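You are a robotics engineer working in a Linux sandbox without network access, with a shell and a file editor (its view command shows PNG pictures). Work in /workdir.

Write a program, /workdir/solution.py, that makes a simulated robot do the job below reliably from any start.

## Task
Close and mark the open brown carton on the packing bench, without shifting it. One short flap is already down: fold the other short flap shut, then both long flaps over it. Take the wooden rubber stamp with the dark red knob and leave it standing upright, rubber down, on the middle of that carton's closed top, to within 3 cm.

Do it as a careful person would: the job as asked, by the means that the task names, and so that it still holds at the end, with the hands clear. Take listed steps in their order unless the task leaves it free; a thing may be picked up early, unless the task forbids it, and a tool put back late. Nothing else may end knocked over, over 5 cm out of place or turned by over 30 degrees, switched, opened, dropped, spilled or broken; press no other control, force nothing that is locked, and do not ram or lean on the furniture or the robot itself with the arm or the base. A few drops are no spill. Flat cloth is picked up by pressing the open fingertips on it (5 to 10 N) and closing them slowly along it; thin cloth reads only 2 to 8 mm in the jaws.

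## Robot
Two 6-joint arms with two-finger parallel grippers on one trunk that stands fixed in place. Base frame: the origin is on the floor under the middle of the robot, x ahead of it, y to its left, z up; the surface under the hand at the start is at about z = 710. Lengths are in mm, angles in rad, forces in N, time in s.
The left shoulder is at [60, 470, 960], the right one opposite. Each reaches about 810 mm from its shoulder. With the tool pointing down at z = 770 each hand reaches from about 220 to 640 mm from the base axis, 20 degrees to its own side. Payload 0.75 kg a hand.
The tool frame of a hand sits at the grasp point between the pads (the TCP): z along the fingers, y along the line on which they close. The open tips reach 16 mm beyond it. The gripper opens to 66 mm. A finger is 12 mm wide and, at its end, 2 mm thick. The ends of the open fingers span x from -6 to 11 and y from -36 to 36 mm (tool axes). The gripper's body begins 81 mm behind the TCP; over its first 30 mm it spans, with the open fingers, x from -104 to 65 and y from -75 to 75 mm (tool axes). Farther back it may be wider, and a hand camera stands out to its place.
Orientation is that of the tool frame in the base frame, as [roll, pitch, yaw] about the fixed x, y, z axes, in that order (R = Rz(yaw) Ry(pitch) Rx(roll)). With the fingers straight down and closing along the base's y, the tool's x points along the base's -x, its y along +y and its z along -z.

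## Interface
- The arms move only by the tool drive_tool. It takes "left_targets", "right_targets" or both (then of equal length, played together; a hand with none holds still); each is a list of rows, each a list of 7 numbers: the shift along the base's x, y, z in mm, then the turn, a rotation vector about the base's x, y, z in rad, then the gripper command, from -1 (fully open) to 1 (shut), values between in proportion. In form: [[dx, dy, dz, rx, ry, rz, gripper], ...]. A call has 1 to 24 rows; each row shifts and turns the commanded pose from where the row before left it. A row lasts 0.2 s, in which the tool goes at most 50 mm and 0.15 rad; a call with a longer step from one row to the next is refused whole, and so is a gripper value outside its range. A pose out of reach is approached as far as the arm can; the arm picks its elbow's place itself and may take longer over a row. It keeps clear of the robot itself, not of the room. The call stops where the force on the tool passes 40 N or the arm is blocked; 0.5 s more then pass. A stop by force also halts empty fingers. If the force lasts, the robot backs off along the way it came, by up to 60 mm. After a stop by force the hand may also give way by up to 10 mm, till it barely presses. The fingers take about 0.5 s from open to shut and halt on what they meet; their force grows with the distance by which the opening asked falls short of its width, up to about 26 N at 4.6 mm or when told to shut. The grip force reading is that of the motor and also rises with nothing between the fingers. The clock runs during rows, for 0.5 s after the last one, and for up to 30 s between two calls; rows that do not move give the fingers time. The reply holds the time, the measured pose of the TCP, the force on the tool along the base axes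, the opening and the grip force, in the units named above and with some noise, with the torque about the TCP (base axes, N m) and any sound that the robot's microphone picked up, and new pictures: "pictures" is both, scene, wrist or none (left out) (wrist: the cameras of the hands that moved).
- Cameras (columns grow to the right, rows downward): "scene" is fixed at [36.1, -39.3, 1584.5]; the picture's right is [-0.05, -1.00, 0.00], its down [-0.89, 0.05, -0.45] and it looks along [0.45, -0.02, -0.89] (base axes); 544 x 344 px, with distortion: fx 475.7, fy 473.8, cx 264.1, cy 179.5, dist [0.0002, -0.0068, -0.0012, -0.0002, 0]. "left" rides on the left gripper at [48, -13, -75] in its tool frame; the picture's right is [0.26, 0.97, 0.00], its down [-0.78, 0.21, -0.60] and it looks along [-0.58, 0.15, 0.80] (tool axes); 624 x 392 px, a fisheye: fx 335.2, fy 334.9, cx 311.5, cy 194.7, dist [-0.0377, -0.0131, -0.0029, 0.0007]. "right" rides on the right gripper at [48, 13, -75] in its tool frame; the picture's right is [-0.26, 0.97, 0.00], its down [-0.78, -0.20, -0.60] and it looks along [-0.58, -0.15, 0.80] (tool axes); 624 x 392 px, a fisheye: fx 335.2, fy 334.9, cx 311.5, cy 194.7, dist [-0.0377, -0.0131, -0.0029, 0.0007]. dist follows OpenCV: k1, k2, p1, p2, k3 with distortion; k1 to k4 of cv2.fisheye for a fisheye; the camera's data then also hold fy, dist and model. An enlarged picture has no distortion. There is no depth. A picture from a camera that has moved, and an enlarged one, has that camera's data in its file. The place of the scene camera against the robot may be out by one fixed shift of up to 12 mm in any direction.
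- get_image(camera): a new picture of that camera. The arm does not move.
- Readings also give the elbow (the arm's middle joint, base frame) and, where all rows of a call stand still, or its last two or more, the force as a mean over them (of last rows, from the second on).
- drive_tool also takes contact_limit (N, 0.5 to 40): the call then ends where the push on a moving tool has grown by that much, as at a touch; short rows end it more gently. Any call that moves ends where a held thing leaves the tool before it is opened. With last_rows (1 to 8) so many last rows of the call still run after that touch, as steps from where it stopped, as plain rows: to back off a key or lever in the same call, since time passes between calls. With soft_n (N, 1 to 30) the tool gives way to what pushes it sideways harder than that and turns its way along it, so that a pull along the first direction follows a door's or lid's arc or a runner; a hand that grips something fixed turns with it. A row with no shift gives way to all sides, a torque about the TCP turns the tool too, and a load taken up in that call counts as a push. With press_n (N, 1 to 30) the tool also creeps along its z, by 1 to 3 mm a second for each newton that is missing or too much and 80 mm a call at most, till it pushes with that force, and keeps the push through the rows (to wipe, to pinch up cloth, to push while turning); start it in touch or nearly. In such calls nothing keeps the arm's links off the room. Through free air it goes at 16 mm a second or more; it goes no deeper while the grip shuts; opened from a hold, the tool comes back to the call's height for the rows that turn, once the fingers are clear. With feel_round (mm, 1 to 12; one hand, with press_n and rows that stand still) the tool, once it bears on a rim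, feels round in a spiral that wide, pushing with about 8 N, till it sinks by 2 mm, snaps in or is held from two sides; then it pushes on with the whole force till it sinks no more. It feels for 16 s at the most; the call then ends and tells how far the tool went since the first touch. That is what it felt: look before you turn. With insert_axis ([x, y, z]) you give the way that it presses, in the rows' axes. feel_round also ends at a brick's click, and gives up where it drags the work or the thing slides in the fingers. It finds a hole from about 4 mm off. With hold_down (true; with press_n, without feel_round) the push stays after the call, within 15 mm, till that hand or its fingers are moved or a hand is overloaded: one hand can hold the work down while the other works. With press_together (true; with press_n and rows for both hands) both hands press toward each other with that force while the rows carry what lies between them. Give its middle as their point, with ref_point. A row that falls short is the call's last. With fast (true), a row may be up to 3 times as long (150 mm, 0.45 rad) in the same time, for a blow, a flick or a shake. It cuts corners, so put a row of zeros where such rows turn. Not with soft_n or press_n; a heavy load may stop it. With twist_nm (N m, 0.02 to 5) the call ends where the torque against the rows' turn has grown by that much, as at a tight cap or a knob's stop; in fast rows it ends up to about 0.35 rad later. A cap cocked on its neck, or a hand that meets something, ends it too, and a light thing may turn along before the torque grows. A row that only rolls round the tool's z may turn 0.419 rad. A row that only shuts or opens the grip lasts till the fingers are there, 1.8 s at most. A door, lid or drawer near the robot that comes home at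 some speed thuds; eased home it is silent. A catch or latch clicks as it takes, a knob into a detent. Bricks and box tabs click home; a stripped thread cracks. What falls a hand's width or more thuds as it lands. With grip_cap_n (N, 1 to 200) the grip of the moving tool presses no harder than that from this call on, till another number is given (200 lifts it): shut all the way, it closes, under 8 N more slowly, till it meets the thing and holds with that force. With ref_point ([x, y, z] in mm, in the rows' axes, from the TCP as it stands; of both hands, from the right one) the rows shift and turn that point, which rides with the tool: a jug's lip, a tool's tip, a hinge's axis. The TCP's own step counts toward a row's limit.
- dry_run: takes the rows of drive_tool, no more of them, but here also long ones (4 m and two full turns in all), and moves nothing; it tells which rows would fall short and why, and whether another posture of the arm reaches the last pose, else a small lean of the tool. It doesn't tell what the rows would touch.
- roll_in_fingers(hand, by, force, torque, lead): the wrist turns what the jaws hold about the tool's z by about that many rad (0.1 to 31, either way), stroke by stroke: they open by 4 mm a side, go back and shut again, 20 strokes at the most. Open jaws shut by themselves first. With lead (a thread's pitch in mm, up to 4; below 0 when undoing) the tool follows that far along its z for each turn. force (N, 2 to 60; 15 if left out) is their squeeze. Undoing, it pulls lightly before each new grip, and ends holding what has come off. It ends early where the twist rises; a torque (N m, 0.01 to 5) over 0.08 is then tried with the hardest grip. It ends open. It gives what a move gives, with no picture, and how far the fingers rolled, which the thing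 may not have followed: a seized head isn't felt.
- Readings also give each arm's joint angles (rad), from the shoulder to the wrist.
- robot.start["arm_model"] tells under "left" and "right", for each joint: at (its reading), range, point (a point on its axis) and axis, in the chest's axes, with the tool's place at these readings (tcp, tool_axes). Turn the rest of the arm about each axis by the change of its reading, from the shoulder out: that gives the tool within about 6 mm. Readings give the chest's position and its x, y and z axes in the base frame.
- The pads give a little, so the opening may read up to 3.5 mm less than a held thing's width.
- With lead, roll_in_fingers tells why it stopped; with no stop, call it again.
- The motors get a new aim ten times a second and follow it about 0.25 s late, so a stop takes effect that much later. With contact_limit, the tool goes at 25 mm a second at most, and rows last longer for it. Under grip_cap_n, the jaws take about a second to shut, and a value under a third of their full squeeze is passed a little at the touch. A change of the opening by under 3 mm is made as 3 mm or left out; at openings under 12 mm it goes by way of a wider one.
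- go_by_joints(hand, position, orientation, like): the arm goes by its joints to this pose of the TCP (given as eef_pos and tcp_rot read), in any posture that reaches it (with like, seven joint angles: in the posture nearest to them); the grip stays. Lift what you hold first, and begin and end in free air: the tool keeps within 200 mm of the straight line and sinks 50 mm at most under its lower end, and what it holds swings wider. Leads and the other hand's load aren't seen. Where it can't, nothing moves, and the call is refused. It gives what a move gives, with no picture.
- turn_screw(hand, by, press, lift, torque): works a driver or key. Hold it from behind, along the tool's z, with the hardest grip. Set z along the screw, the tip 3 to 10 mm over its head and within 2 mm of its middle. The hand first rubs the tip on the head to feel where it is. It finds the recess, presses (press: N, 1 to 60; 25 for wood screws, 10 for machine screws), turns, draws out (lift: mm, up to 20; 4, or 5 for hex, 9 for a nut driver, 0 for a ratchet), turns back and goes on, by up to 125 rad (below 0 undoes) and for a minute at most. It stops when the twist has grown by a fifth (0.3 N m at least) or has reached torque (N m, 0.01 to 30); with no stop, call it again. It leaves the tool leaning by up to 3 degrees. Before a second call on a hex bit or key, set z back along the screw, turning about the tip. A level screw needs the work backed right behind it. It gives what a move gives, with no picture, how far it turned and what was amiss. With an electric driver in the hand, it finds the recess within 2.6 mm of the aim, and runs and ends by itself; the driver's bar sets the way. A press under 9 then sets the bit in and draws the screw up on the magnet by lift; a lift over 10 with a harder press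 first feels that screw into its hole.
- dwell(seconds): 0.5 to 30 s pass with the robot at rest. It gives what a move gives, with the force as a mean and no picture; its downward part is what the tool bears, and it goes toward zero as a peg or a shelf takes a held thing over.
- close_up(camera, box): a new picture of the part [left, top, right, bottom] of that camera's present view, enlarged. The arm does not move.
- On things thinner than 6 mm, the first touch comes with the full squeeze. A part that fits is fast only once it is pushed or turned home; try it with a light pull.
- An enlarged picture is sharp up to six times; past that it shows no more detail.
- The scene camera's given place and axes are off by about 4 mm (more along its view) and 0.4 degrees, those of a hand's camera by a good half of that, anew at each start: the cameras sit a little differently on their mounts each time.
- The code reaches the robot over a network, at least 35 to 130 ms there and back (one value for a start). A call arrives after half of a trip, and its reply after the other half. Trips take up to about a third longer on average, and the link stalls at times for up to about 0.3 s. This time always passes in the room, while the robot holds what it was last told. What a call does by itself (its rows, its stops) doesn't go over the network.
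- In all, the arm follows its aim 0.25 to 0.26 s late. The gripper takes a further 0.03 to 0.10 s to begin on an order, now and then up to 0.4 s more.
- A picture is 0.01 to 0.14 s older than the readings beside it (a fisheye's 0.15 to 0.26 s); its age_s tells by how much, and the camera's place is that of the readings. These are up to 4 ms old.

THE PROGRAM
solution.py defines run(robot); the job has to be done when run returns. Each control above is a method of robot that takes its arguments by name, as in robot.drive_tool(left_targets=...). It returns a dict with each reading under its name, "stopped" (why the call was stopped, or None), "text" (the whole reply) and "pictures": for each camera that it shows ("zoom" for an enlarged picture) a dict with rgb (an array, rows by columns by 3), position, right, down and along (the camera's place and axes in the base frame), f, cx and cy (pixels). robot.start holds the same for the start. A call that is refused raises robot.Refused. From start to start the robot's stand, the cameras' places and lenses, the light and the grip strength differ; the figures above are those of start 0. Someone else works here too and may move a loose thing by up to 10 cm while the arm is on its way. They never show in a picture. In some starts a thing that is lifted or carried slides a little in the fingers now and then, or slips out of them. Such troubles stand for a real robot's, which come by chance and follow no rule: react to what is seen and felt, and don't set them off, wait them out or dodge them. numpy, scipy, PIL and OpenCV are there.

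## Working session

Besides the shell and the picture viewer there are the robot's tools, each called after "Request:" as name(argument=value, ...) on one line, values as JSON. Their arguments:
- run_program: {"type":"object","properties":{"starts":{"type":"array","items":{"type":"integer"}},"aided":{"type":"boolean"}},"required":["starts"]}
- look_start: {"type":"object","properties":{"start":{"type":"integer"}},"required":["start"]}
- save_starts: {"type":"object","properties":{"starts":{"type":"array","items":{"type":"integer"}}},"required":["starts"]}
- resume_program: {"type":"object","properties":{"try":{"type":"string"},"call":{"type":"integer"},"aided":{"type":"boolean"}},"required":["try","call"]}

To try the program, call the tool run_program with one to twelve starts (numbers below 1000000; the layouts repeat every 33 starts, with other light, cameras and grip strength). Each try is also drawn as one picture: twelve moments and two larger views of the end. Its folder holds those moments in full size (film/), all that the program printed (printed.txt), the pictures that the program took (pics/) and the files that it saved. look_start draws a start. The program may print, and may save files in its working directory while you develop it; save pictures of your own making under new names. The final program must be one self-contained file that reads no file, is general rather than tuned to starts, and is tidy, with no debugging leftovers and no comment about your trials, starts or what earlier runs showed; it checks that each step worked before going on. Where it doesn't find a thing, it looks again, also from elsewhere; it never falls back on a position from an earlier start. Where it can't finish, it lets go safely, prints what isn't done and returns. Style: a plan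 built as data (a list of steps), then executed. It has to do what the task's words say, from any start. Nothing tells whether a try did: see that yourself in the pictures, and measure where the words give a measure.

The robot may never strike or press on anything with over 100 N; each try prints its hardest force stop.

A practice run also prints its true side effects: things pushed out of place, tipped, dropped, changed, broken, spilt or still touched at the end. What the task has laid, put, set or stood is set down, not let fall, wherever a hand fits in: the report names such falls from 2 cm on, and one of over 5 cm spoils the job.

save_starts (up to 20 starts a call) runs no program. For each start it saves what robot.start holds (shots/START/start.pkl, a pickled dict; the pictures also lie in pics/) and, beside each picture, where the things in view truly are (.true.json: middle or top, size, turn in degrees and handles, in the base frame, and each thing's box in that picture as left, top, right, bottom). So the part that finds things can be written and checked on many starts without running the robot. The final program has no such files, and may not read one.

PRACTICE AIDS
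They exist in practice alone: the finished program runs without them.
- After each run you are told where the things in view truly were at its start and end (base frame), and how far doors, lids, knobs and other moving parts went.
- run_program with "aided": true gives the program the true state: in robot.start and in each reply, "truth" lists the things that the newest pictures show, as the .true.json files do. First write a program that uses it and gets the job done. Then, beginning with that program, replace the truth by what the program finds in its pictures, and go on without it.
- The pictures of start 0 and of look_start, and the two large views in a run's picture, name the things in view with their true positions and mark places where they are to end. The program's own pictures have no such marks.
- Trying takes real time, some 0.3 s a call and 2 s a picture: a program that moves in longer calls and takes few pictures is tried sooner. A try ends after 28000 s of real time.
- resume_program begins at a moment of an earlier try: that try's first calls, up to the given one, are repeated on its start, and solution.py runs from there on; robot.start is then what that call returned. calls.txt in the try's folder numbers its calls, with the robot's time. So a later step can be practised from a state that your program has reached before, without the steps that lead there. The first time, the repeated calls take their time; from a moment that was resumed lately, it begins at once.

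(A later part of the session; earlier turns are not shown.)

View /workdir/dev/v.png

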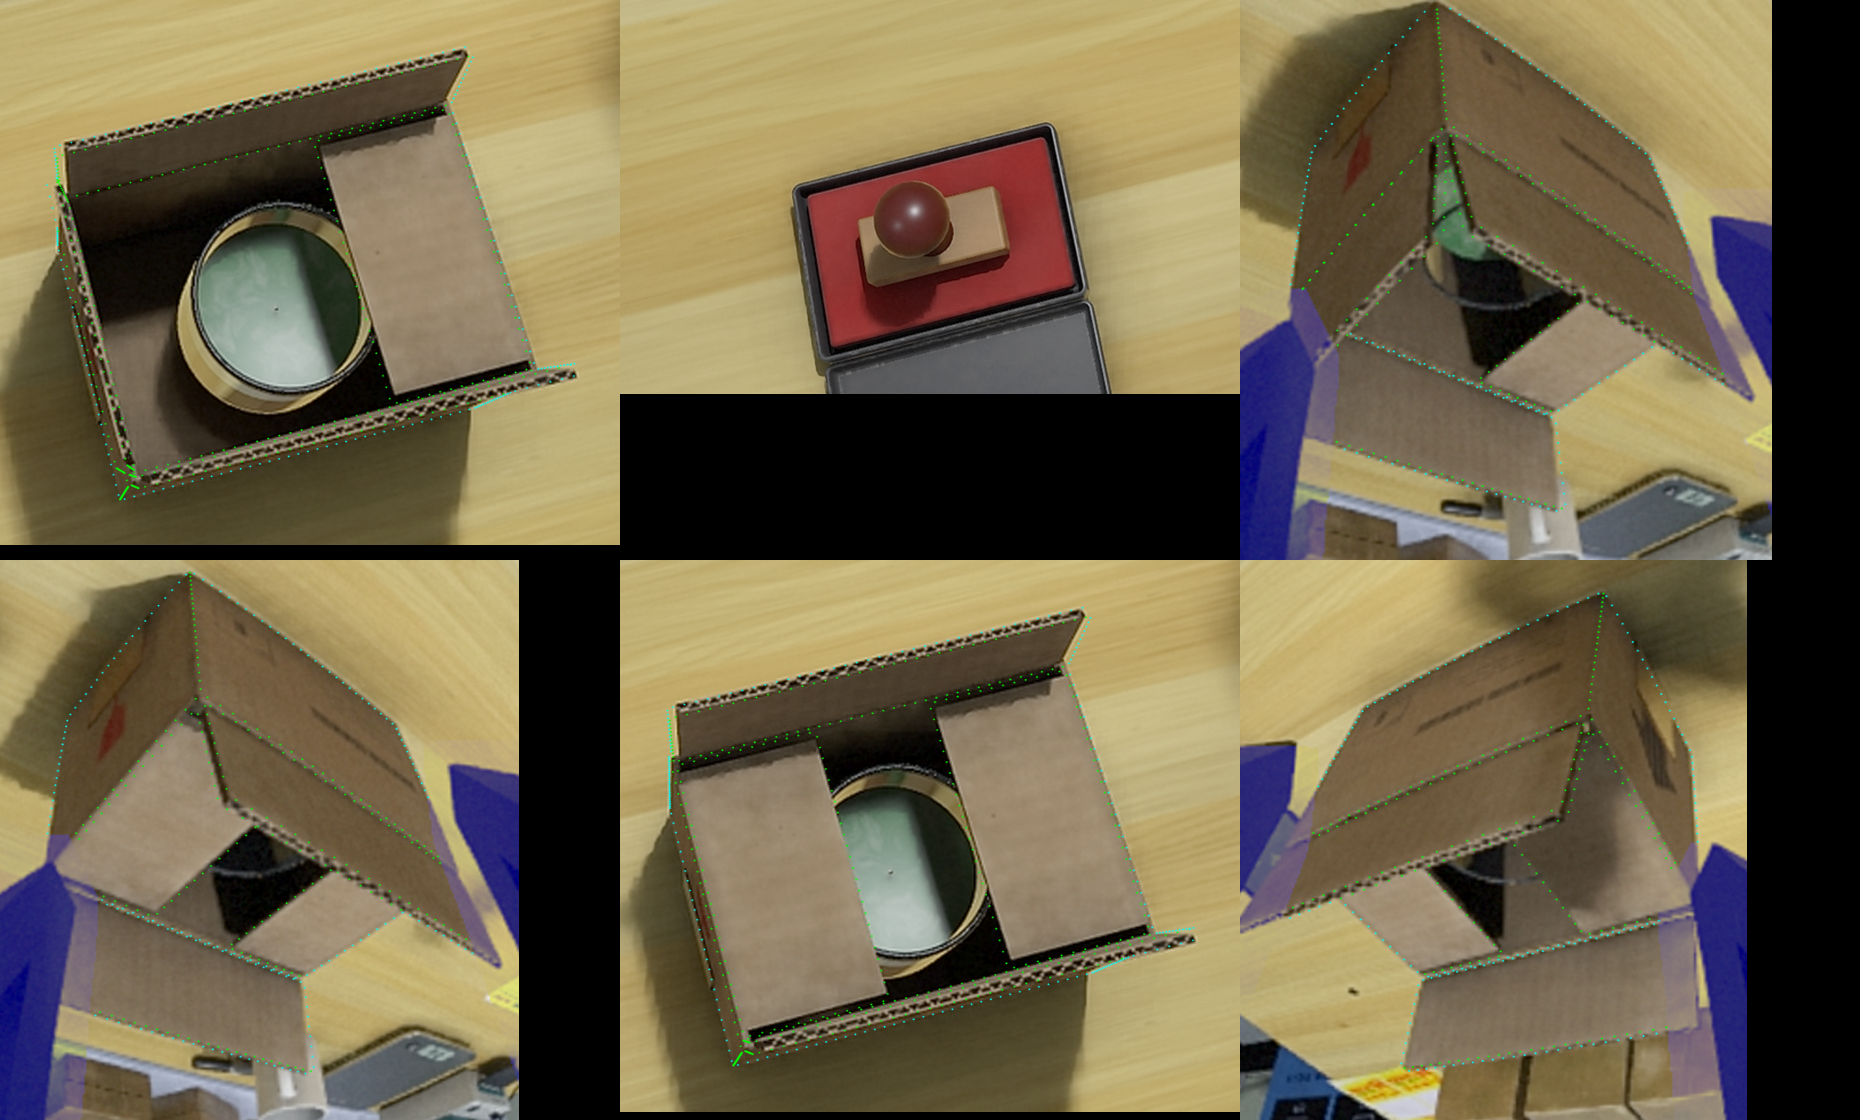

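```bash
cd /workdir && ls -la . dev runs | head -120 && cat dev/see.py
```

```text
.:
total 36
drwxr-xr-x  7 agent agent 4096 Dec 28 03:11 .
drwxr-xr-x 22 root  root  4096 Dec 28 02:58 ..
drwxr-xr-x  2 agent agent 4096 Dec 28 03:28 dev
drwxr-xr-x  2 agent agent 4096 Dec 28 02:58 pics
drwxr-xr-x 20 agent agent 4096 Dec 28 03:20 runs
drwxr-xr-x 42 agent agent 4096 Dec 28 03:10 shots
-rw-r--r--  1 agent agent 7694 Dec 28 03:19 solution.py
drwxr-xr-x  3 agent agent 4096 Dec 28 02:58 start0

dev:
total 10872
drwxr-xr-x 2 agent agent    4096 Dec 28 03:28 .
drwxr-xr-x 7 agent agent    4096 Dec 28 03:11 ..
-rw-r--r-- 1 agent agent    2258 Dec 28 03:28 data.py
-rw-r--r-- 1 agent agent     609 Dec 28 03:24 inhand.py
-rw-r--r-- 1 agent agent    2309 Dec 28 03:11 lib0.py
-rw-r--r-- 1 agent agent    4450 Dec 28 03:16 lib1.py
-rw-r--r-- 1 agent agent    6090 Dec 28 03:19 lib2.py
-rw-r--r-- 1 agent agent   15319 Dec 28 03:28 see.py
-rw-r--r-- 1 agent agent     617 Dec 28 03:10 sheet.py
-rw-r--r-- 1 agent agent 3070209 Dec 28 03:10 sheet0.png
-rw-r--r-- 1 agent agent 2924319 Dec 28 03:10 sheet1.png
-rw-r--r-- 1 agent agent 3163955 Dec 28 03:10 sheet2.png
-rw-r--r-- 1 agent agent     642 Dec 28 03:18 show.py
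-rw-r--r-- 1 agent agent     671 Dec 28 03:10 summ.py
-rw-r--r-- 1 agent agent     838 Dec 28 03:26 t1.py
-rw-r--r-- 1 agent agent     815 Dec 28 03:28 t2.py
-rw-r--r-- 1 agent agent 1893982 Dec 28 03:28 v.png

runs:
total 80
drwxr-xr-x 20 agent agent 4096 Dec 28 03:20 .
drwxr-xr-x  7 agent agent 4096 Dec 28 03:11 ..
drwxr-xr-x  4 agent agent 4096 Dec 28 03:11 003_start0
drwxr-xr-x  4 agent agent 4096 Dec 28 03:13 004_start0
drwxr-xr-x  4 agent agent 4096 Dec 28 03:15 005_start33
drwxr-xr-x  4 agent agent 4096 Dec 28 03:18 006_start0
drwxr-xr-x  4 agent agent 4096 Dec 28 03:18 006_start1
drwxr-xr-x  4 agent agent 4096 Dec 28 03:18 006_start2
drwxr-xr-x  4 agent agent 4096 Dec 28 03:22 007_start10
drwxr-xr-x  4 agent agent 4096 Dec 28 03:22 007_start11
drwxr-xr-x  4 agent agent 4096 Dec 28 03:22 007_start17
drwxr-xr-x  4 agent agent 4096 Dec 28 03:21 007_start20
drwxr-xr-x  4 agent agent 4096 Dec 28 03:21 007_start3
drwxr-xr-x  4 agent agent 4096 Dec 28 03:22 007_start30
drwxr-xr-x  4 agent agent 4096 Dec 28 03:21 007_start4
drwxr-xr-x  4 agent agent 4096 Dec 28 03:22 007_start5
drwxr-xr-x  4 agent agent 4096 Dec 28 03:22 007_start6
drwxr-xr-x  4 agent agent 4096 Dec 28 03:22 007_start7
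drwxr-xr-x  4 agent agent 4096 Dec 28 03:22 007_start8
drwxr-xr-x  4 agent agent 4096 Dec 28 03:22 007_start9
from collections import namedtuple

import cv2
import numpy as np
from scipy.spatial.transform import Rotation

UP = np.array([0.0, 0.0, 1.0])
BENCH_Z = 710.0

# The carton in its own frame: origin under its middle, y along its length.
CARTON_HALF = np.array([59.0, 84.0, 63.5])
CARD_HALF = 2.0
Flap = namedtuple("Flap", "hinge outward length width")
FLAPS = {
    "right": Flap(np.array([0.0, -82.0, 127.0]), np.array([0.0, -1.0, 0.0]), 58.0, 108.0),
    "left": Flap(np.array([0.0, 82.0, 127.0]), np.array([0.0, 1.0, 0.0]), 58.0, 108.0),
    "front": Flap(np.array([-57.0, 0.0, 132.0]), np.array([-1.0, 0.0, 0.0]), 56.0, 166.0),
    "back": Flap(np.array([57.0, 0.0, 132.0]), np.array([1.0, 0.0, 0.0]), 56.0, 166.0),
}
STANDING, SHUT = 5.0, -90.0

# The stamp in its own frame: origin in the middle of the knob, z up its handle.
KNOB_HEIGHT = 61.0
BLOCK_HALF = np.array([14.5, 28.0, 10.0])
HANDLE = [(0.0, 14.0), (-4.0, 13.0), (-8.0, 11.5), (-12.0, 10.0), (-16.0, 8.5), (-20.0, 7.3), (-24.0, 6.5), (-28.0, 6.2), (-32.0, 6.4), (-36.0, 7.0)]

# Cross-sections of a finger along the tool's z: (z, x from, x to, y from, y to), y counted from its pad.
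FINGER = [(19, -7, 7, 0, 3), (-15, -17, 18, 0, 15), (-45, -28, 30, 2, 27), (-72, -22, 22, 4, 27)]

NONE, CARD, WOOD, KNOB = range(4)


# ---------------------------------------------------------------- geometry

def unit(v):
    return v / np.linalg.norm(v, axis=-1, keepdims=True)


def turn(axis, degrees):
    return Rotation.from_rotvec(np.radians(degrees) * unit(np.asarray(axis, float))).as_matrix()


def angle_between(a, b):
    return float(np.degrees(np.arccos(np.clip(unit(a) @ unit(b), -1, 1))))


def ramp(x, low, high):
    return np.clip((x - low) / (high - low), 0, 1)


class Pose(namedtuple("Pose", "rot pos")):
    def apply(self, points):
        return points @ self.rot.T + self.pos

    def local(self, points):
        return (points - self.pos) @ self.rot


class Box(namedtuple("Box", "pose half colour")):
    def hit(self, origin, rays):
        """Distance along each ray to the box (inf: missed), and the face that it meets."""
        start, step = self.pose.local(origin), rays @ self.pose.rot + 1e-12
        near = (-np.sign(step) * self.half - start) / step
        far = (np.sign(step) * self.half - start) / step
        entry = near.max(1)
        return np.where((entry < far.min(1)) & (entry > 0), entry, np.inf), near.argmax(1)

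    def outline(self, origin, spacing):
        """Points on the edges, with the edges' directions."""
        points, tangents = [], []
        for axis in range(3):
            count = int(2 * self.half[axis] / spacing)
            for signs in ((1, 1), (1, -1), (-1, 1), (-1, -1)):
                edge = np.tile(np.insert(np.array(signs, float), axis, 0), (count, 1))
                edge[:, axis] = (np.arange(count) + 0.5) / max(count, 1) * 2 - 1
                points.append(self.pose.apply(edge * self.half))
                tangents.append(np.tile(self.pose.rot[:, axis], (count, 1)))
        return np.vstack(points), np.vstack(tangents)

    def distance(self, points):
        outside = np.abs(self.pose.local(points)) - self.half
        return np.linalg.norm(np.maximum(outside, 0), axis=-1) + np.minimum(outside.max(-1), 0)


class Ball(namedtuple("Ball", "centre radius colour")):
    def hit(self, origin, rays):
        offset = self.centre - origin
        along = rays @ offset
        gap = self.radius ** 2 - offset @ offset + along ** 2
        return np.where(gap > 0, along - np.sqrt(np.abs(gap)), np.inf), np.zeros(len(rays), int)

    def outline(self, origin, spacing):
        distance = np.linalg.norm(self.centre - origin)
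        sight = (self.centre - origin) / distance
        side = unit(np.cross(sight, [0.36, 0.48, 0.8]))
        count = int(2 * np.pi * self.radius / spacing)
        angles = np.arange(count)[:, None] * 2 * np.pi / count
        radial = np.cos(angles) * side + np.sin(angles) * np.cross(sight, side)
        sine = min(self.radius / distance, 0.99)
        return self.centre + self.radius * (radial * np.sqrt(1 - sine ** 2) - sight * sine), np.cross(sight, radial)


def flap_direction(flap, degrees):
    return np.sin(np.radians(degrees)) * flap.outward + np.cos(np.radians(degrees)) * UP


def carton_shape(angles):
    """The body and then the flaps, in the order of FLAPS."""
    shape = [Box(Pose(np.eye(3), CARTON_HALF[2] * UP), CARTON_HALF, CARD)]
    for name, flap in FLAPS.items():
        along, direction = np.cross(UP, flap.outward), flap_direction(flap, angles[name])
        pose = Pose(np.column_stack([along, direction, np.cross(along, direction)]), flap.hinge + direction * flap.length / 2)
        shape.append(Box(pose, np.array([flap.width / 2, flap.length / 2, CARD_HALF]), CARD))
    return shape


def stamp_shape():
    block = Box(Pose(np.eye(3), (BLOCK_HALF[2] - KNOB_HEIGHT) * UP), BLOCK_HALF, WOOD)
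    return [block] + [Ball(height * UP, radius, KNOB) for height, radius in HANDLE]


def first_hit(shape, origin, rays):
    """For each ray: distance, a label for the surface met (-1: none), and its colour."""
    distances, faces = map(np.array, zip(*[part.hit(origin, rays) for part in shape]))
    nearest, each = distances.argmin(0), np.arange(len(rays))
    distance = distances[nearest, each]
    colour = np.where(np.isfinite(distance), np.array([part.colour for part in shape])[nearest], NONE)
    label = np.where(colour == NONE, -1, np.where(colour == KNOB, -2, 3 * nearest + faces[nearest, each]))
    return distance, label, colour


def finger_sections(opening, side):
    """Corner points of one finger's cross-sections in the tool frame, from the tip to the root."""
    table = np.array(FINGER, float)
    depths = np.linspace(table[0, 0], table[-1, 0], 14)
    rows = np.column_stack([np.interp(-depths, -table[:, 0], column) for column in table.T])
    return np.array([[[x, side * (opening / 2 + y), z] for x in (x0, x1) for y in (y0, y1)] for z, x0, x1, y0, y1 in rows])


# ---------------------------------------------------------------- pictures

def bench_colour(rgb):
    """The lit bench top's colour in a picture, by which that camera's colour cast is taken out."""
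    pixels = cv2.GaussianBlur(rgb.astype(np.float32), (0, 0), 1.0).reshape(-1, 3)
    red, green, blue = pixels.T
    wood = (green > 1.2 * blue) & (red > 0.9 * green) & (red < 1.45 * green) & (green > 30) & (red < 248)
    if wood.sum() < 500:
        return np.array([200.0, 175.0, 95.0])
    return np.median(pixels[wood & (green >= np.median(green[wood]))], axis=0)


class View:
    """A picture with its camera model and a map for each colour that the shapes have."""

    def __init__(self, picture, bench, tool=None, opening=0.0):
        self.picture, self.tool = picture, tool
        axes = np.column_stack([picture[key] for key in ("right", "down", "along")])
        self.camera = Pose(Rotation.from_matrix(axes).as_matrix(), np.array(picture["position"], float))
        self.focal = np.array([picture["f"], picture.get("fy", picture["f"])])
        self.centre = np.array([picture["cx"], picture["cy"]])
        self.size = np.array(picture["rgb"].shape[1::-1])
        self.known = np.ones(picture["rgb"].shape[:2], np.uint8)
        if tool is not None:
            for side in (-1, 1):
                corners = np.clip(self.project(tool.apply(finger_sections(opening, side))), -4000, 4000)
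                for near, far in zip(corners, corners[1:]):
                    cv2.fillConvexPoly(self.known, cv2.convexHull(np.vstack([near, far]).astype(np.int32)), 0)
            self.known = cv2.erode(self.known, np.ones((13, 13), np.uint8))
        rgb = cv2.GaussianBlur(picture["rgb"].astype(np.float32), (0, 0), 0.8)
        red, green, blue = np.moveaxis(rgb * (np.array([200, 175, 95]) * bench[1] / 175 / bench).astype(np.float32), 2, 0)
        hue = (green - blue) / np.maximum(red - blue, 3)
        warm = ramp((red - blue) / (red + 8), 0.12, 0.24)
        brown = warm * ramp(hue, 0.33, 0.43) * ramp(hue, 0.71, 0.63)
        ink = ramp(hue, 0.13, 0.05) * ramp(green / (red + 1), 0.42, 0.3)
        knob = warm * ramp(hue, 0.45, 0.35) * ramp(green / (red + 1), 0.85, 0.7) * (1 - 0.8 * ink)
        self.colours = np.dstack([np.zeros_like(hue), brown, brown, knob]).astype(np.float32)
        self.tones = np.dstack([np.log(red + 15), np.log(green + 15), np.log(blue + 15), 2 * warm * np.clip(hue, 0, 1)])
        self.blurred = {}

    def project(self, points):
        x, y, z = np.moveaxis(self.camera.local(points), -1, 0)
        radius = np.hypot(x, y) + 1e-9
        k = self.picture.get("dist")
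        if self.picture.get("model") == "fisheye":
            t = np.minimum(np.arctan2(radius, z), 1.5)
            spread = t * np.polyval([k[3], k[2], k[1], k[0], 1], t * t)
        else:
            spread = np.minimum(radius / np.maximum(z, 1e-3), 1.5)
            if k is not None:
                spread = spread * np.polyval([k[4], k[1], k[0], 1], spread * spread)
        return np.stack([x, y], -1) * (spread / radius)[..., None] * self.focal + self.centre

    def ray(self, pixel):
        """Direction in the base frame that a pixel looks along."""
        target = (np.asarray(pixel, float) - self.centre) / self.focal
        guess = target.copy()
        for _ in range(30):
            guess += target - (self.project(self.camera.apply(np.append(guess, 1.0))) - self.centre) / self.focal
        return self.camera.rot @ unit(np.append(guess, 1.0))

    def on_plane(self, pixel, height):
        ray = self.ray(pixel)
        return self.camera.pos + ray * (height - self.camera.pos[2]) / min(ray[2], -1e-3)

    def shows(self, pixels, margin=3):
        inside = np.all((pixels >= margin) & (pixels < self.size - margin), axis=-1)
        column, row = np.moveaxis(np.clip(pixels, 0, self.size - 1).astype(int), -1, 0)
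        return inside & (self.known[row, column] > 0)

    def sample(self, pixels, blur):
        """Colour maps and tones at the pixels (an array of rows by columns by 2), blurred."""
        if blur not in self.blurred:
            self.blurred[blur] = [cv2.GaussianBlur(image, (0, 0), blur) for image in (self.colours, self.tones)]
        pixels = pixels.astype(np.float32)
        return [cv2.remap(image, pixels, None, cv2.INTER_LINEAR, borderMode=cv2.BORDER_REPLICATE) for image in self.blurred[blur]]


class Outline:
    """The edges of a shape that a view should show at a pose, and how well it shows them at poses near that one."""

    def __init__(self, view, shape, pose, parts=None, spacing=7.0):
        self.view = view
        origin = pose.local(view.camera.pos)
        millimetre = np.linalg.norm(origin) / view.focal[0]
        edges = [part.outline(origin, max(spacing * millimetre, 1.5)) for part in (parts or shape)]
        points, tangents = np.vstack([edge[0] for edge in edges]), np.vstack([edge[1] for edge in edges])
        across = np.cross(unit(points - origin), tangents)
        across /= np.linalg.norm(across, axis=1, keepdims=True) + 1e-9
        distance = first_hit(shape, origin, unit(points - origin))[0]
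        _, label_a, colour_a = first_hit(shape, origin, unit(points + 0.25 * across - origin))
        _, label_b, colour_b = first_hit(shape, origin, unit(points - 0.25 * across - origin))
        pixels = view.project(pose.apply(points))
        visible = (distance > np.linalg.norm(points - origin, axis=1) - 1.0) & (label_a != label_b)
        keep = visible & view.shows(pixels)
        self.share = keep.sum() / max(visible.sum(), 1)
        self.points = points[keep]
        self.normals = unit(view.project(pose.apply(points + 0.25 * across))[keep] - pixels[keep] + 1e-9)
        self.sides = (np.eye(4)[colour_a[keep]] - np.eye(4)[colour_b[keep]]).astype(np.float32)
        self.coloured = self.sides.any(1)

    def evidence(self, points, reach):
        """Colour contrast (-1 to 1) and edge strength (0 to 1) for each row of placed outline points."""
        pixels = self.view.project(points)
        colour_a, tone_a = self.view.sample(pixels + reach * self.normals, 0.5 * reach)
        colour_b, tone_b = self.view.sample(pixels - reach * self.normals, 0.5 * reach)
        contrast = np.clip(np.einsum("ijk,jk->ij", colour_a - colour_b, self.sides), -1, 1)
        step = np.sqrt(np.einsum("ijk,ijk->ij", tone_a - tone_b, tone_a - tone_b))
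        return contrast, step / (step + 0.6)

    def score(self, points, reach):
        contrast, edge = self.evidence(points, reach)
        return (contrast + edge).mean(1)


Fit = namedtuple("Fit", "pose slant score match share")


def fit(view, shape, pose, shift, spin, slant=0.0, reaches=(8, 4, 2, 1.2), trials=240, prior_slant=np.zeros(3)):
    """Refine a shape's pose in a view.

    shift (mm) and spin (degrees, about the base axes) tell how far the pose may be out. slant (degrees) tells how far
    the hand that carries the camera may be turned from its reading; the result holds that turn as a rotation vector.
    """
    pivot = view.tool.pos if view.tool is not None else view.camera.pos
    sigma = np.concatenate([np.ones(3) * shift, np.radians(np.ones(3) * spin), np.radians(np.ones(3) * slant)])
    free = sigma > 0
    rng = np.random.default_rng(0)

    def placed(steps):
        full = np.zeros((len(steps), 9))
        full[:, free] = steps * sigma[free]
        rot = Rotation.from_rotvec(full[:, 3:6]).as_matrix() @ pose.rot
        pos, lean = pose.pos + full[:, :3], prior_slant + full[:, 6:]
        leaning = Rotation.from_rotvec(lean).as_matrix()
        return rot, pos, lean, leaning @ rot, np.einsum("nij,nj->ni", leaning, pos - pivot) + pivot

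    mean, spread = np.zeros(free.sum()), np.eye(free.sum())
    for reach in reaches:
        seen_rot, seen_pos = placed(mean[None])[3:]
        outline = Outline(view, shape, Pose(seen_rot[0], seen_pos[0]))
        if len(outline.points) < 12:
            return Fit(pose, prior_slant, 0.0, 0.0, 0.0)
        for _ in range(5):
            steps = rng.multivariate_normal(mean, spread, trials)
            seen_rot, seen_pos = placed(steps)[3:]
            points = outline.points @ seen_rot.transpose(0, 2, 1) + seen_pos[:, None]
            scores = outline.score(points, reach) - 0.002 * (steps ** 2).sum(1)
            best = steps[np.argsort(-scores)[:trials // 10]]
            spread = 0.8 * (best - mean).T @ (best - mean) / len(best) + 0.2 * spread
            mean = best.mean(0)
        spread = 2.0 * spread
    rot, pos, lean, seen_rot, seen_pos = (value[0] for value in placed(mean[None]))
    outline = Outline(view, shape, Pose(seen_rot, seen_pos))
    if outline.coloured.sum() < 6:
        return Fit(pose, prior_slant, 0.0, 0.0, 0.0)
    contrast, edge = (value[0] for value in outline.evidence(Pose(seen_rot, seen_pos).apply(outline.points)[None], max(reaches[-1], 2)))
    return Fit(Pose(rot, pos), lean, float((contrast + edge).mean()), float(contrast[outline.coloured].mean()), outline.share)


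def as_seen(view, found):
    """The pose at which a fitted shape appears in the view, the hand's slant included."""
    pivot = view.tool.pos if view.tool is not None else view.camera.pos
    leaning = Rotation.from_rotvec(found.slant).as_matrix()
    return Pose(leaning @ found.pose.rot, leaning @ (found.pose.pos - pivot) + pivot)
```

```bash
cd /workdir && cat dev/lib2.py && cat solution.py | tail -120
```

```text
import numpy as np, pickle
from scipy.spatial.transform import Rotation as Rot
np.set_printoptions(precision=1,suppress=True,linewidth=200)
DOWN=np.diag([-1.,1,-1]); Z=np.array([0,0,1.])
SH={'left':np.array([60,470,960.]),'right':np.array([60,-470,960.])}
def rz(d): return Rot.from_euler('z',d,degrees=True).as_matrix()
def ry(d): return Rot.from_euler('y',d,degrees=True).as_matrix()
def rx(d): return Rot.from_euler('x',d,degrees=True).as_matrix()
def tool(yaw,tilt,az=None):
    az=yaw if az is None else az
    return rz(az)@ry(-tilt)@rz(yaw-az)@DOWN
def reach(h,p,R): return np.linalg.norm(np.array(p)-200*R[:,2]-SH[h])
class B:
    def __init__(s,robot):
        s.r=robot; s.last=robot.start; s.g={'left':-1,'right':-1}; s.truth={}; s.log=[]; s.txt=[]; s.moves=[]; s.take(robot.start)
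        s.cmd={h:(s.pos(h),s.rot(h)) for h in SH}
    def pos(s,h): return np.array(s.last[h+'_eef_pos'])
    def rot(s,h): return Rot.from_euler('xyz',s.last[h+'_tcp_rot']).as_matrix()
    def T(s,n):
        for k,t in s.truth.items():
            if k.endswith(n): return t
    def flaps(s):
        return {k.split()[2][0]:t['now'] for k,t in s.truth.items() if 'flap' in k}
    def take(s,r):
        if 'left_eef_pos' in r: s.last=r
        for t in r.get('truth') or []: s.truth[t['name']]=t
        if r.get('pictures'):
            s.log.append(dict(pics=r['pictures'],truth=dict(s.truth),read={k:v for k,v in s.last.items() if k not in('pictures','truth','text')},tag=getattr(s,'tag','')))
        return r
    def rep(s,h,tag=''):
        r=s.last; c=s.T('carton'); st=s.T('stamp')
        s.pr(tag,'t',r['time'],h[0],s.pos(h),'e',s.pos(h)-s.cmd[h][0],'F',np.array(r[h+'_ft_force']),'op',r[h+'_opening'],r['stopped'] or '',*['%s%.1f'%x for x in sorted(s.flaps().items())],c and (c['centre'][:2],c['yaw']),st and (st['centre'],st['yaw'],st['tilt']),*[l for l in r['text'].split('\n') if 'sound' in l or 'hear' in l])
    def path(s,h,pts,R=None,g=None,step=35,rstep=0.12,wait=0,**k):
        p0,R0=s.cmd[h]; rows=[]
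        if g is not None: s.g[h]=g
        for i,p in enumerate(pts):
            d=np.array(p,float)-p0
            w=np.zeros(3) if (R is None or i) else Rot.from_matrix(R@R0.T).as_rotvec()
            n=int(max(1,np.ceil(np.linalg.norm(d)/step),np.ceil(np.linalg.norm(w)/rstep)))
            rows+=[list(d/n)+list(w/n)+[s.g[h]]]*n; p0=np.array(p,float)
        rows+=[[0]*6+[s.g[h]]]*wait
        s.cmd[h]=(p0,R0 if R is None else R)
        r=s.drive(h,rows,**k); s.moves.append((h,s.cmd[h],len(rows),step,{k:v for k,v in r.items() if k not in('pictures','truth','text')})); return r
    def drive(s,h,rows,**k):
        rows=[[float(x) for x in r] for r in rows]
        pics=k.pop('pictures','none')
        for i in range(0,len(rows),24):
            r=s.take(s.r.drive_tool(**{h+'_targets':rows[i:i+24]},pictures=pics if i+24>=len(rows) else 'none',**k))
            if r['stopped']:
                s.cmd[h]=(s.pos(h),s.rot(h)); break
        return r
    def go(s,h,p,R=None,g=None,**k): return s.path(h,[p],R,g,**k)
    def by(s,h,d,**k): return s.go(h,s.cmd[h][0]+np.array(d,float),**k)
    def pic(s,c): return s.take(s.r.get_image(camera=c))['pictures'][c]
    def zoom(s,c,box): return s.take(s.r.close_up(camera=c,box=[int(x) for x in box]))['pictures']['zoom']
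    def dwell(s,t): return s.take(s.r.dwell(seconds=t))
    def pr(s,*a): s.txt.append(' '.join(str(x) for x in a))
    def save(s):
        pickle.dump(s.log,open('log.pkl','wb')); pickle.dump((s.r.start['arm_model'],s.moves),open('moves.pkl','wb')); open('rep.txt','w').write('\n'.join(s.txt)+'\n')
PARK={'left':[250,350,1030],'right':[250,-400,1030]}
def azim(h,p): d=np.array(p)-SH[h]; return np.degrees(np.arctan2(d[1],d[0]))
def lean(h,pts,yaw,az,lim=565):
    for t in range(0,60,2):
        R=tool(yaw,t,az)
        if all(reach(h,p-16*R[:,2],R)<lim for p in pts): break
    return R,t

def proj(p,P):
    d=np.array(P,float)-p['position']; x,y,z=d@p['right'],d@p['down'],d@p['along']
    if p.get('model')=='fisheye':
        r=np.hypot(x,y); t=np.arctan2(r,z); k=p['dist']; t=t*(1+k[0]*t**2+k[1]*t**4+k[2]*t**6+k[3]*t**8)
        return np.array([p['cx']+p['f']*t*x/r,p['cy']+p['f']*t*y/r])
    return np.array([p['cx']+p['f']*x/z,p['cy']+p['f']*y/z])
def zoomon(b,c,pic,P,rad):
    u=proj(pic,P); r=pic['f']*rad/np.linalg.norm(np.array(P)-pic['position']); H,W=pic['rgb'].shape[:2]
    return b.zoom(c,[max(0,u[0]-r),max(0,u[1]-r),min(W,u[0]+r),min(H,u[1]+r)])
def view(b,h,P,dist,yaw,tilt):
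    p=b.r.start['pictures'][h]; R0=Rot.from_euler('xyz',b.r.start[h+'_tcp_rot']).as_matrix()
    off=R0.T@(p['position']-b.r.start[h+'_eef_pos']); ray=R0.T@(p['along']-0.2*p['down']); ray/=np.linalg.norm(ray)
    R=tool(yaw,tilt); b.go(h,P-R@(off+ray*dist),R,-1,wait=2); return b.pic(h)
def viewc(b,h,tag):
    b.tag=tag; c=np.array(b.T('carton')['centre'])+40*Z
    pic=view(b,h,c,320,azim(h,c),20); zoomon(b,h,pic,c,150); b.rep(h,tag)
def scenec(b,tag):
    b.tag=tag; pic=b.pic('scene'); zoomon(b,'scene',pic,np.array(b.T('carton')['centre'])+40*Z,150); return pic
def press(b,h,n=14):
    f0=None
    for i in range(n):
        z=b.pos(h)[2]; b.by(h,[0,0,-3]); b.rep(h,'press')
        if z-b.pos(h)[2]<0.8 and b.last[h+'_ft_force'][2]>10.5: break
def fold(b,h,name):
    f=b.T(name+' flap'); c=np.array(b.T('carton')['centre']); H=np.array(f['pivot'])
    n=H-c; n[2]=0; n/=np.linalg.norm(n)
    if name!='right': H=H+np.array([0,15 if h=='left' else -15,0])
    r=41
    pts=[H+35*n+r*Z,H+22*n+r*Z,H+10*n+r*Z]+[H+r*(np.sin(a)*n+np.cos(a)*Z)+2*Z*(a<0) for a in np.radians(np.arange(0,-76,-12.5))]
    az=azim(h,H)
    if name=='right': yaw=az=80
    else: yaw=0; az=-75 if h=='left' else 75
    R,t=lean(h,pts,yaw,az,555); b.pr(name,h,'tilt',t)
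    tcp=[p-16*R[:,2] for p in pts]
    up=tcp[0].copy(); up[2]=960
    b.go(h,up,R,1); b.go(h,tcp[0],step=20); b.rep(h,'at')
    for p in tcp[1:]:
        e=b.pos(h)-b.cmd[h][0]
        b.go(h,p-np.clip(e,-25,25),step=7); b.rep(h,'arc %s'%(b.pos(h)-p))
    press(b,h)
    p=b.cmd[h][0].copy(); p[2]=970
    b.go(h,p,step=20); b.rep(h,'up')
    def rot(s,h): return Rot.from_euler('xyz',s.last[h+'_tcp_rot']).as_matrix()
    def T(s,n):
        for k,t in s.truth.items():
            if k.endswith(n): return t
    def flaps(s):
        return {k.split()[2][0]:t['now'] for k,t in s.truth.items() if 'flap' in k}
    def take(s,r):
        if 'left_eef_pos' in r: s.last=r
        for t in r.get('truth') or []: s.truth[t['name']]=t
        if r.get('pictures'):
            s.log.append(dict(pics=r['pictures'],truth=dict(s.truth),read={k:v for k,v in s.last.items() if k not in('pictures','truth','text')},tag=getattr(s,'tag','')))
        return r
    def rep(s,h,tag=''):
        r=s.last; c=s.T('carton'); st=s.T('stamp')
        s.pr(tag,'t',r['time'],h[0],s.pos(h),'e',s.pos(h)-s.cmd[h][0],'F',np.array(r[h+'_ft_force']),'op',r[h+'_opening'],r['stopped'] or '',*['%s%.1f'%x for x in sorted(s.flaps().items())],c and (c['centre'][:2],c['yaw']),st and (st['centre'],st['yaw'],st['tilt']),*[l for l in r['text'].split('\n') if 'sound' in l or 'hear' in l])
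    def path(s,h,pts,R=None,g=None,step=35,rstep=0.12,wait=0,**k):
        p0,R0=s.cmd[h]; rows=[]
        if g is not None: s.g[h]=g
        for i,p in enumerate(pts):
            d=np.array(p,float)-p0
            w=np.zeros(3) if (R is None or i) else Rot.from_matrix(R@R0.T).as_rotvec()
            n=int(max(1,np.ceil(np.linalg.norm(d)/step),np.ceil(np.linalg.norm(w)/rstep)))
            rows+=[list(d/n)+list(w/n)+[s.g[h]]]*n; p0=np.array(p,float)
        rows+=[[0]*6+[s.g[h]]]*wait
        s.cmd[h]=(p0,R0 if R is None else R)
        r=s.drive(h,rows,**k); s.moves.append((h,s.cmd[h],len(rows),step,{k:v for k,v in r.items() if k not in('pictures','truth','text')})); return r
    def drive(s,h,rows,**k):
        rows=[[float(x) for x in r] for r in rows]
        pics=k.pop('pictures','none')
        for i in range(0,len(rows),24):
            r=s.take(s.r.drive_tool(**{h+'_targets':rows[i:i+24]},pictures=pics if i+24>=len(rows) else 'none',**k))
            if r['stopped']:
                s.cmd[h]=(s.pos(h),s.rot(h)); break
        return r
    def go(s,h,p,R=None,g=None,**k): return s.path(h,[p],R,g,**k)
    def by(s,h,d,**k): return s.go(h,s.cmd[h][0]+np.array(d,float),**k)
    def pic(s,c): return s.take(s.r.get_image(camera=c))['pictures'][c]
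    def zoom(s,c,box): return s.take(s.r.close_up(camera=c,box=[int(x) for x in box]))['pictures']['zoom']
    def dwell(s,t): return s.take(s.r.dwell(seconds=t))
    def pr(s,*a): s.txt.append(' '.join(str(x) for x in a))
    def save(s):
        pickle.dump(s.log,open('log.pkl','wb')); pickle.dump((s.r.start['arm_model'],s.moves),open('moves.pkl','wb')); open('rep.txt','w').write('\n'.join(s.txt)+'\n')
PARK={'left':[250,350,1030],'right':[250,-400,1030]}
def azim(h,p): d=np.array(p)-SH[h]; return np.degrees(np.arctan2(d[1],d[0]))
def lean(h,pts,yaw,az,lim=565):
    for t in range(0,60,2):
        R=tool(yaw,t,az)
        if all(reach(h,p-16*R[:,2],R)<lim for p in pts): break
    return R,t

def proj(p,P):
    d=np.array(P,float)-p['position']; x,y,z=d@p['right'],d@p['down'],d@p['along']
    if p.get('model')=='fisheye':
        r=np.hypot(x,y); t=np.arctan2(r,z); k=p['dist']; t=t*(1+k[0]*t**2+k[1]*t**4+k[2]*t**6+k[3]*t**8)
        return np.array([p['cx']+p['f']*t*x/r,p['cy']+p['f']*t*y/r])
    return np.array([p['cx']+p['f']*x/z,p['cy']+p['f']*y/z])
def zoomon(b,c,pic,P,rad):
    u=proj(pic,P); r=pic['f']*rad/np.linalg.norm(np.array(P)-pic['position']); H,W=pic['rgb'].shape[:2]
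    return b.zoom(c,[max(0,u[0]-r),max(0,u[1]-r),min(W,u[0]+r),min(H,u[1]+r)])
def view(b,h,P,dist,yaw,tilt):
    p=b.r.start['pictures'][h]; R0=Rot.from_euler('xyz',b.r.start[h+'_tcp_rot']).as_matrix()
    off=R0.T@(p['position']-b.r.start[h+'_eef_pos']); ray=R0.T@(p['along']-0.2*p['down']); ray/=np.linalg.norm(ray)
    R=tool(yaw,tilt); b.go(h,P-R@(off+ray*dist),R,-1,wait=2); return b.pic(h)
def viewc(b,h,tag):
    b.tag=tag; c=np.array(b.T('carton')['centre'])+40*Z
    pic=view(b,h,c,320,azim(h,c),20); zoomon(b,h,pic,c,150); b.rep(h,tag)
def scenec(b,tag):
    b.tag=tag; pic=b.pic('scene'); zoomon(b,'scene',pic,np.array(b.T('carton')['centre'])+40*Z,150); return pic
def press(b,h,n=14):
    f0=None
    for i in range(n):
        z=b.pos(h)[2]; b.by(h,[0,0,-3]); b.rep(h,'press')
        if z-b.pos(h)[2]<0.8 and b.last[h+'_ft_force'][2]>10.5: break
def fold(b,h,name):
    f=b.T(name+' flap'); c=np.array(b.T('carton')['centre']); H=np.array(f['pivot'])
    n=H-c; n[2]=0; n/=np.linalg.norm(n)
    if name!='right': H=H+np.array([0,15 if h=='left' else -15,0])
    r=41
    pts=[H+35*n+r*Z,H+22*n+r*Z,H+10*n+r*Z]+[H+r*(np.sin(a)*n+np.cos(a)*Z)+2*Z*(a<0) for a in np.radians(np.arange(0,-76,-12.5))]
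    az=azim(h,H)
    if name=='right': yaw=az=80
    else: yaw=0; az=-75 if h=='left' else 75
    R,t=lean(h,pts,yaw,az,555); b.pr(name,h,'tilt',t)
    tcp=[p-16*R[:,2] for p in pts]
    up=tcp[0].copy(); up[2]=960
    b.go(h,up,R,1); b.go(h,tcp[0],step=20); b.rep(h,'at')
    for p in tcp[1:]:
        e=b.pos(h)-b.cmd[h][0]
        b.go(h,p-np.clip(e,-25,25),step=7); b.rep(h,'arc %s'%(b.pos(h)-p))
    press(b,h)
    p=b.cmd[h][0].copy(); p[2]=970
    b.go(h,p,step=20); b.rep(h,'up')
def run(robot):
    b=B(robot)
    for h in SH: b.go(h,PARK[h],DOWN)
    pic=scenec(b,'open'); zoomon(b,'scene',pic,b.T('stamp')['centre'],80)
    viewc(b,'right','open')
    fold(b,'right','right'); viewc(b,'right','short'); b.go('right',PARK['right'],DOWN)
    scenec(b,'short'); viewc(b,'left','short')
    fold(b,'left','front'); viewc(b,'left','front'); fold(b,'left','back'); viewc(b,'left','shut'); b.go('left',PARK['left'],DOWN); scenec(b,'shut')
    h='right'; c=np.array(b.T('carton')['centre']); goal=np.array([c[0],c[1],844+60.5])
    yaw=azim(h,goal); R,t=lean(h,[goal+16*Z*0,goal+25*Z],yaw,yaw,565); b.pr('carry tilt',t)
    for attempt in range(3):
        st=np.array(b.T('stamp')['centre']); k=st+23*Z; b.tag='stamp'
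        pic=view(b,h,st,190,yaw,t); zoomon(b,h,pic,st,60); b.rep(h,'above')
        b.go(h,k-R[:,2]*45,pictures='wrist',wait=2); b.rep(h,'near')
        if np.linalg.norm(st-b.T('stamp')['centre'])<3: break
        print('moved',st,b.T('stamp'),b.T('pad'))
    b.go(h,k,step=15); b.by(h,k-b.pos(h),pictures='wrist',wait=2); b.rep(h,'at')
    b.tag='held'; b.by(h,[0,0,0],g=1,wait=3,pictures='wrist'); b.rep(h,'shut')
    for i in range(4): b.by(h,[0,0,(goal[2]+25-k[2])/4],step=15); b.rep(h,'lift')
    p=b.cmd[h][0]
    for i in range(4): b.by(h,(goal+25*Z-p)/4,step=20); b.rep(h,'carry')
    b.pic('right')
    b.by(h,[0,0,-15]); b.rep(h,'down')
    press(b,h); b.tag='placed'
    b.by(h,[0,0,0],g=-1,wait=3); b.rep(h,'open')
    b.by(h,-R[:,2]*60+20*Z,step=15); b.rep(h,'back')
    viewc(b,h,'end'); b.go(h,PARK[h],DOWN); scenec(b,'end'); b.rep(h,'end')
    b.save()
```

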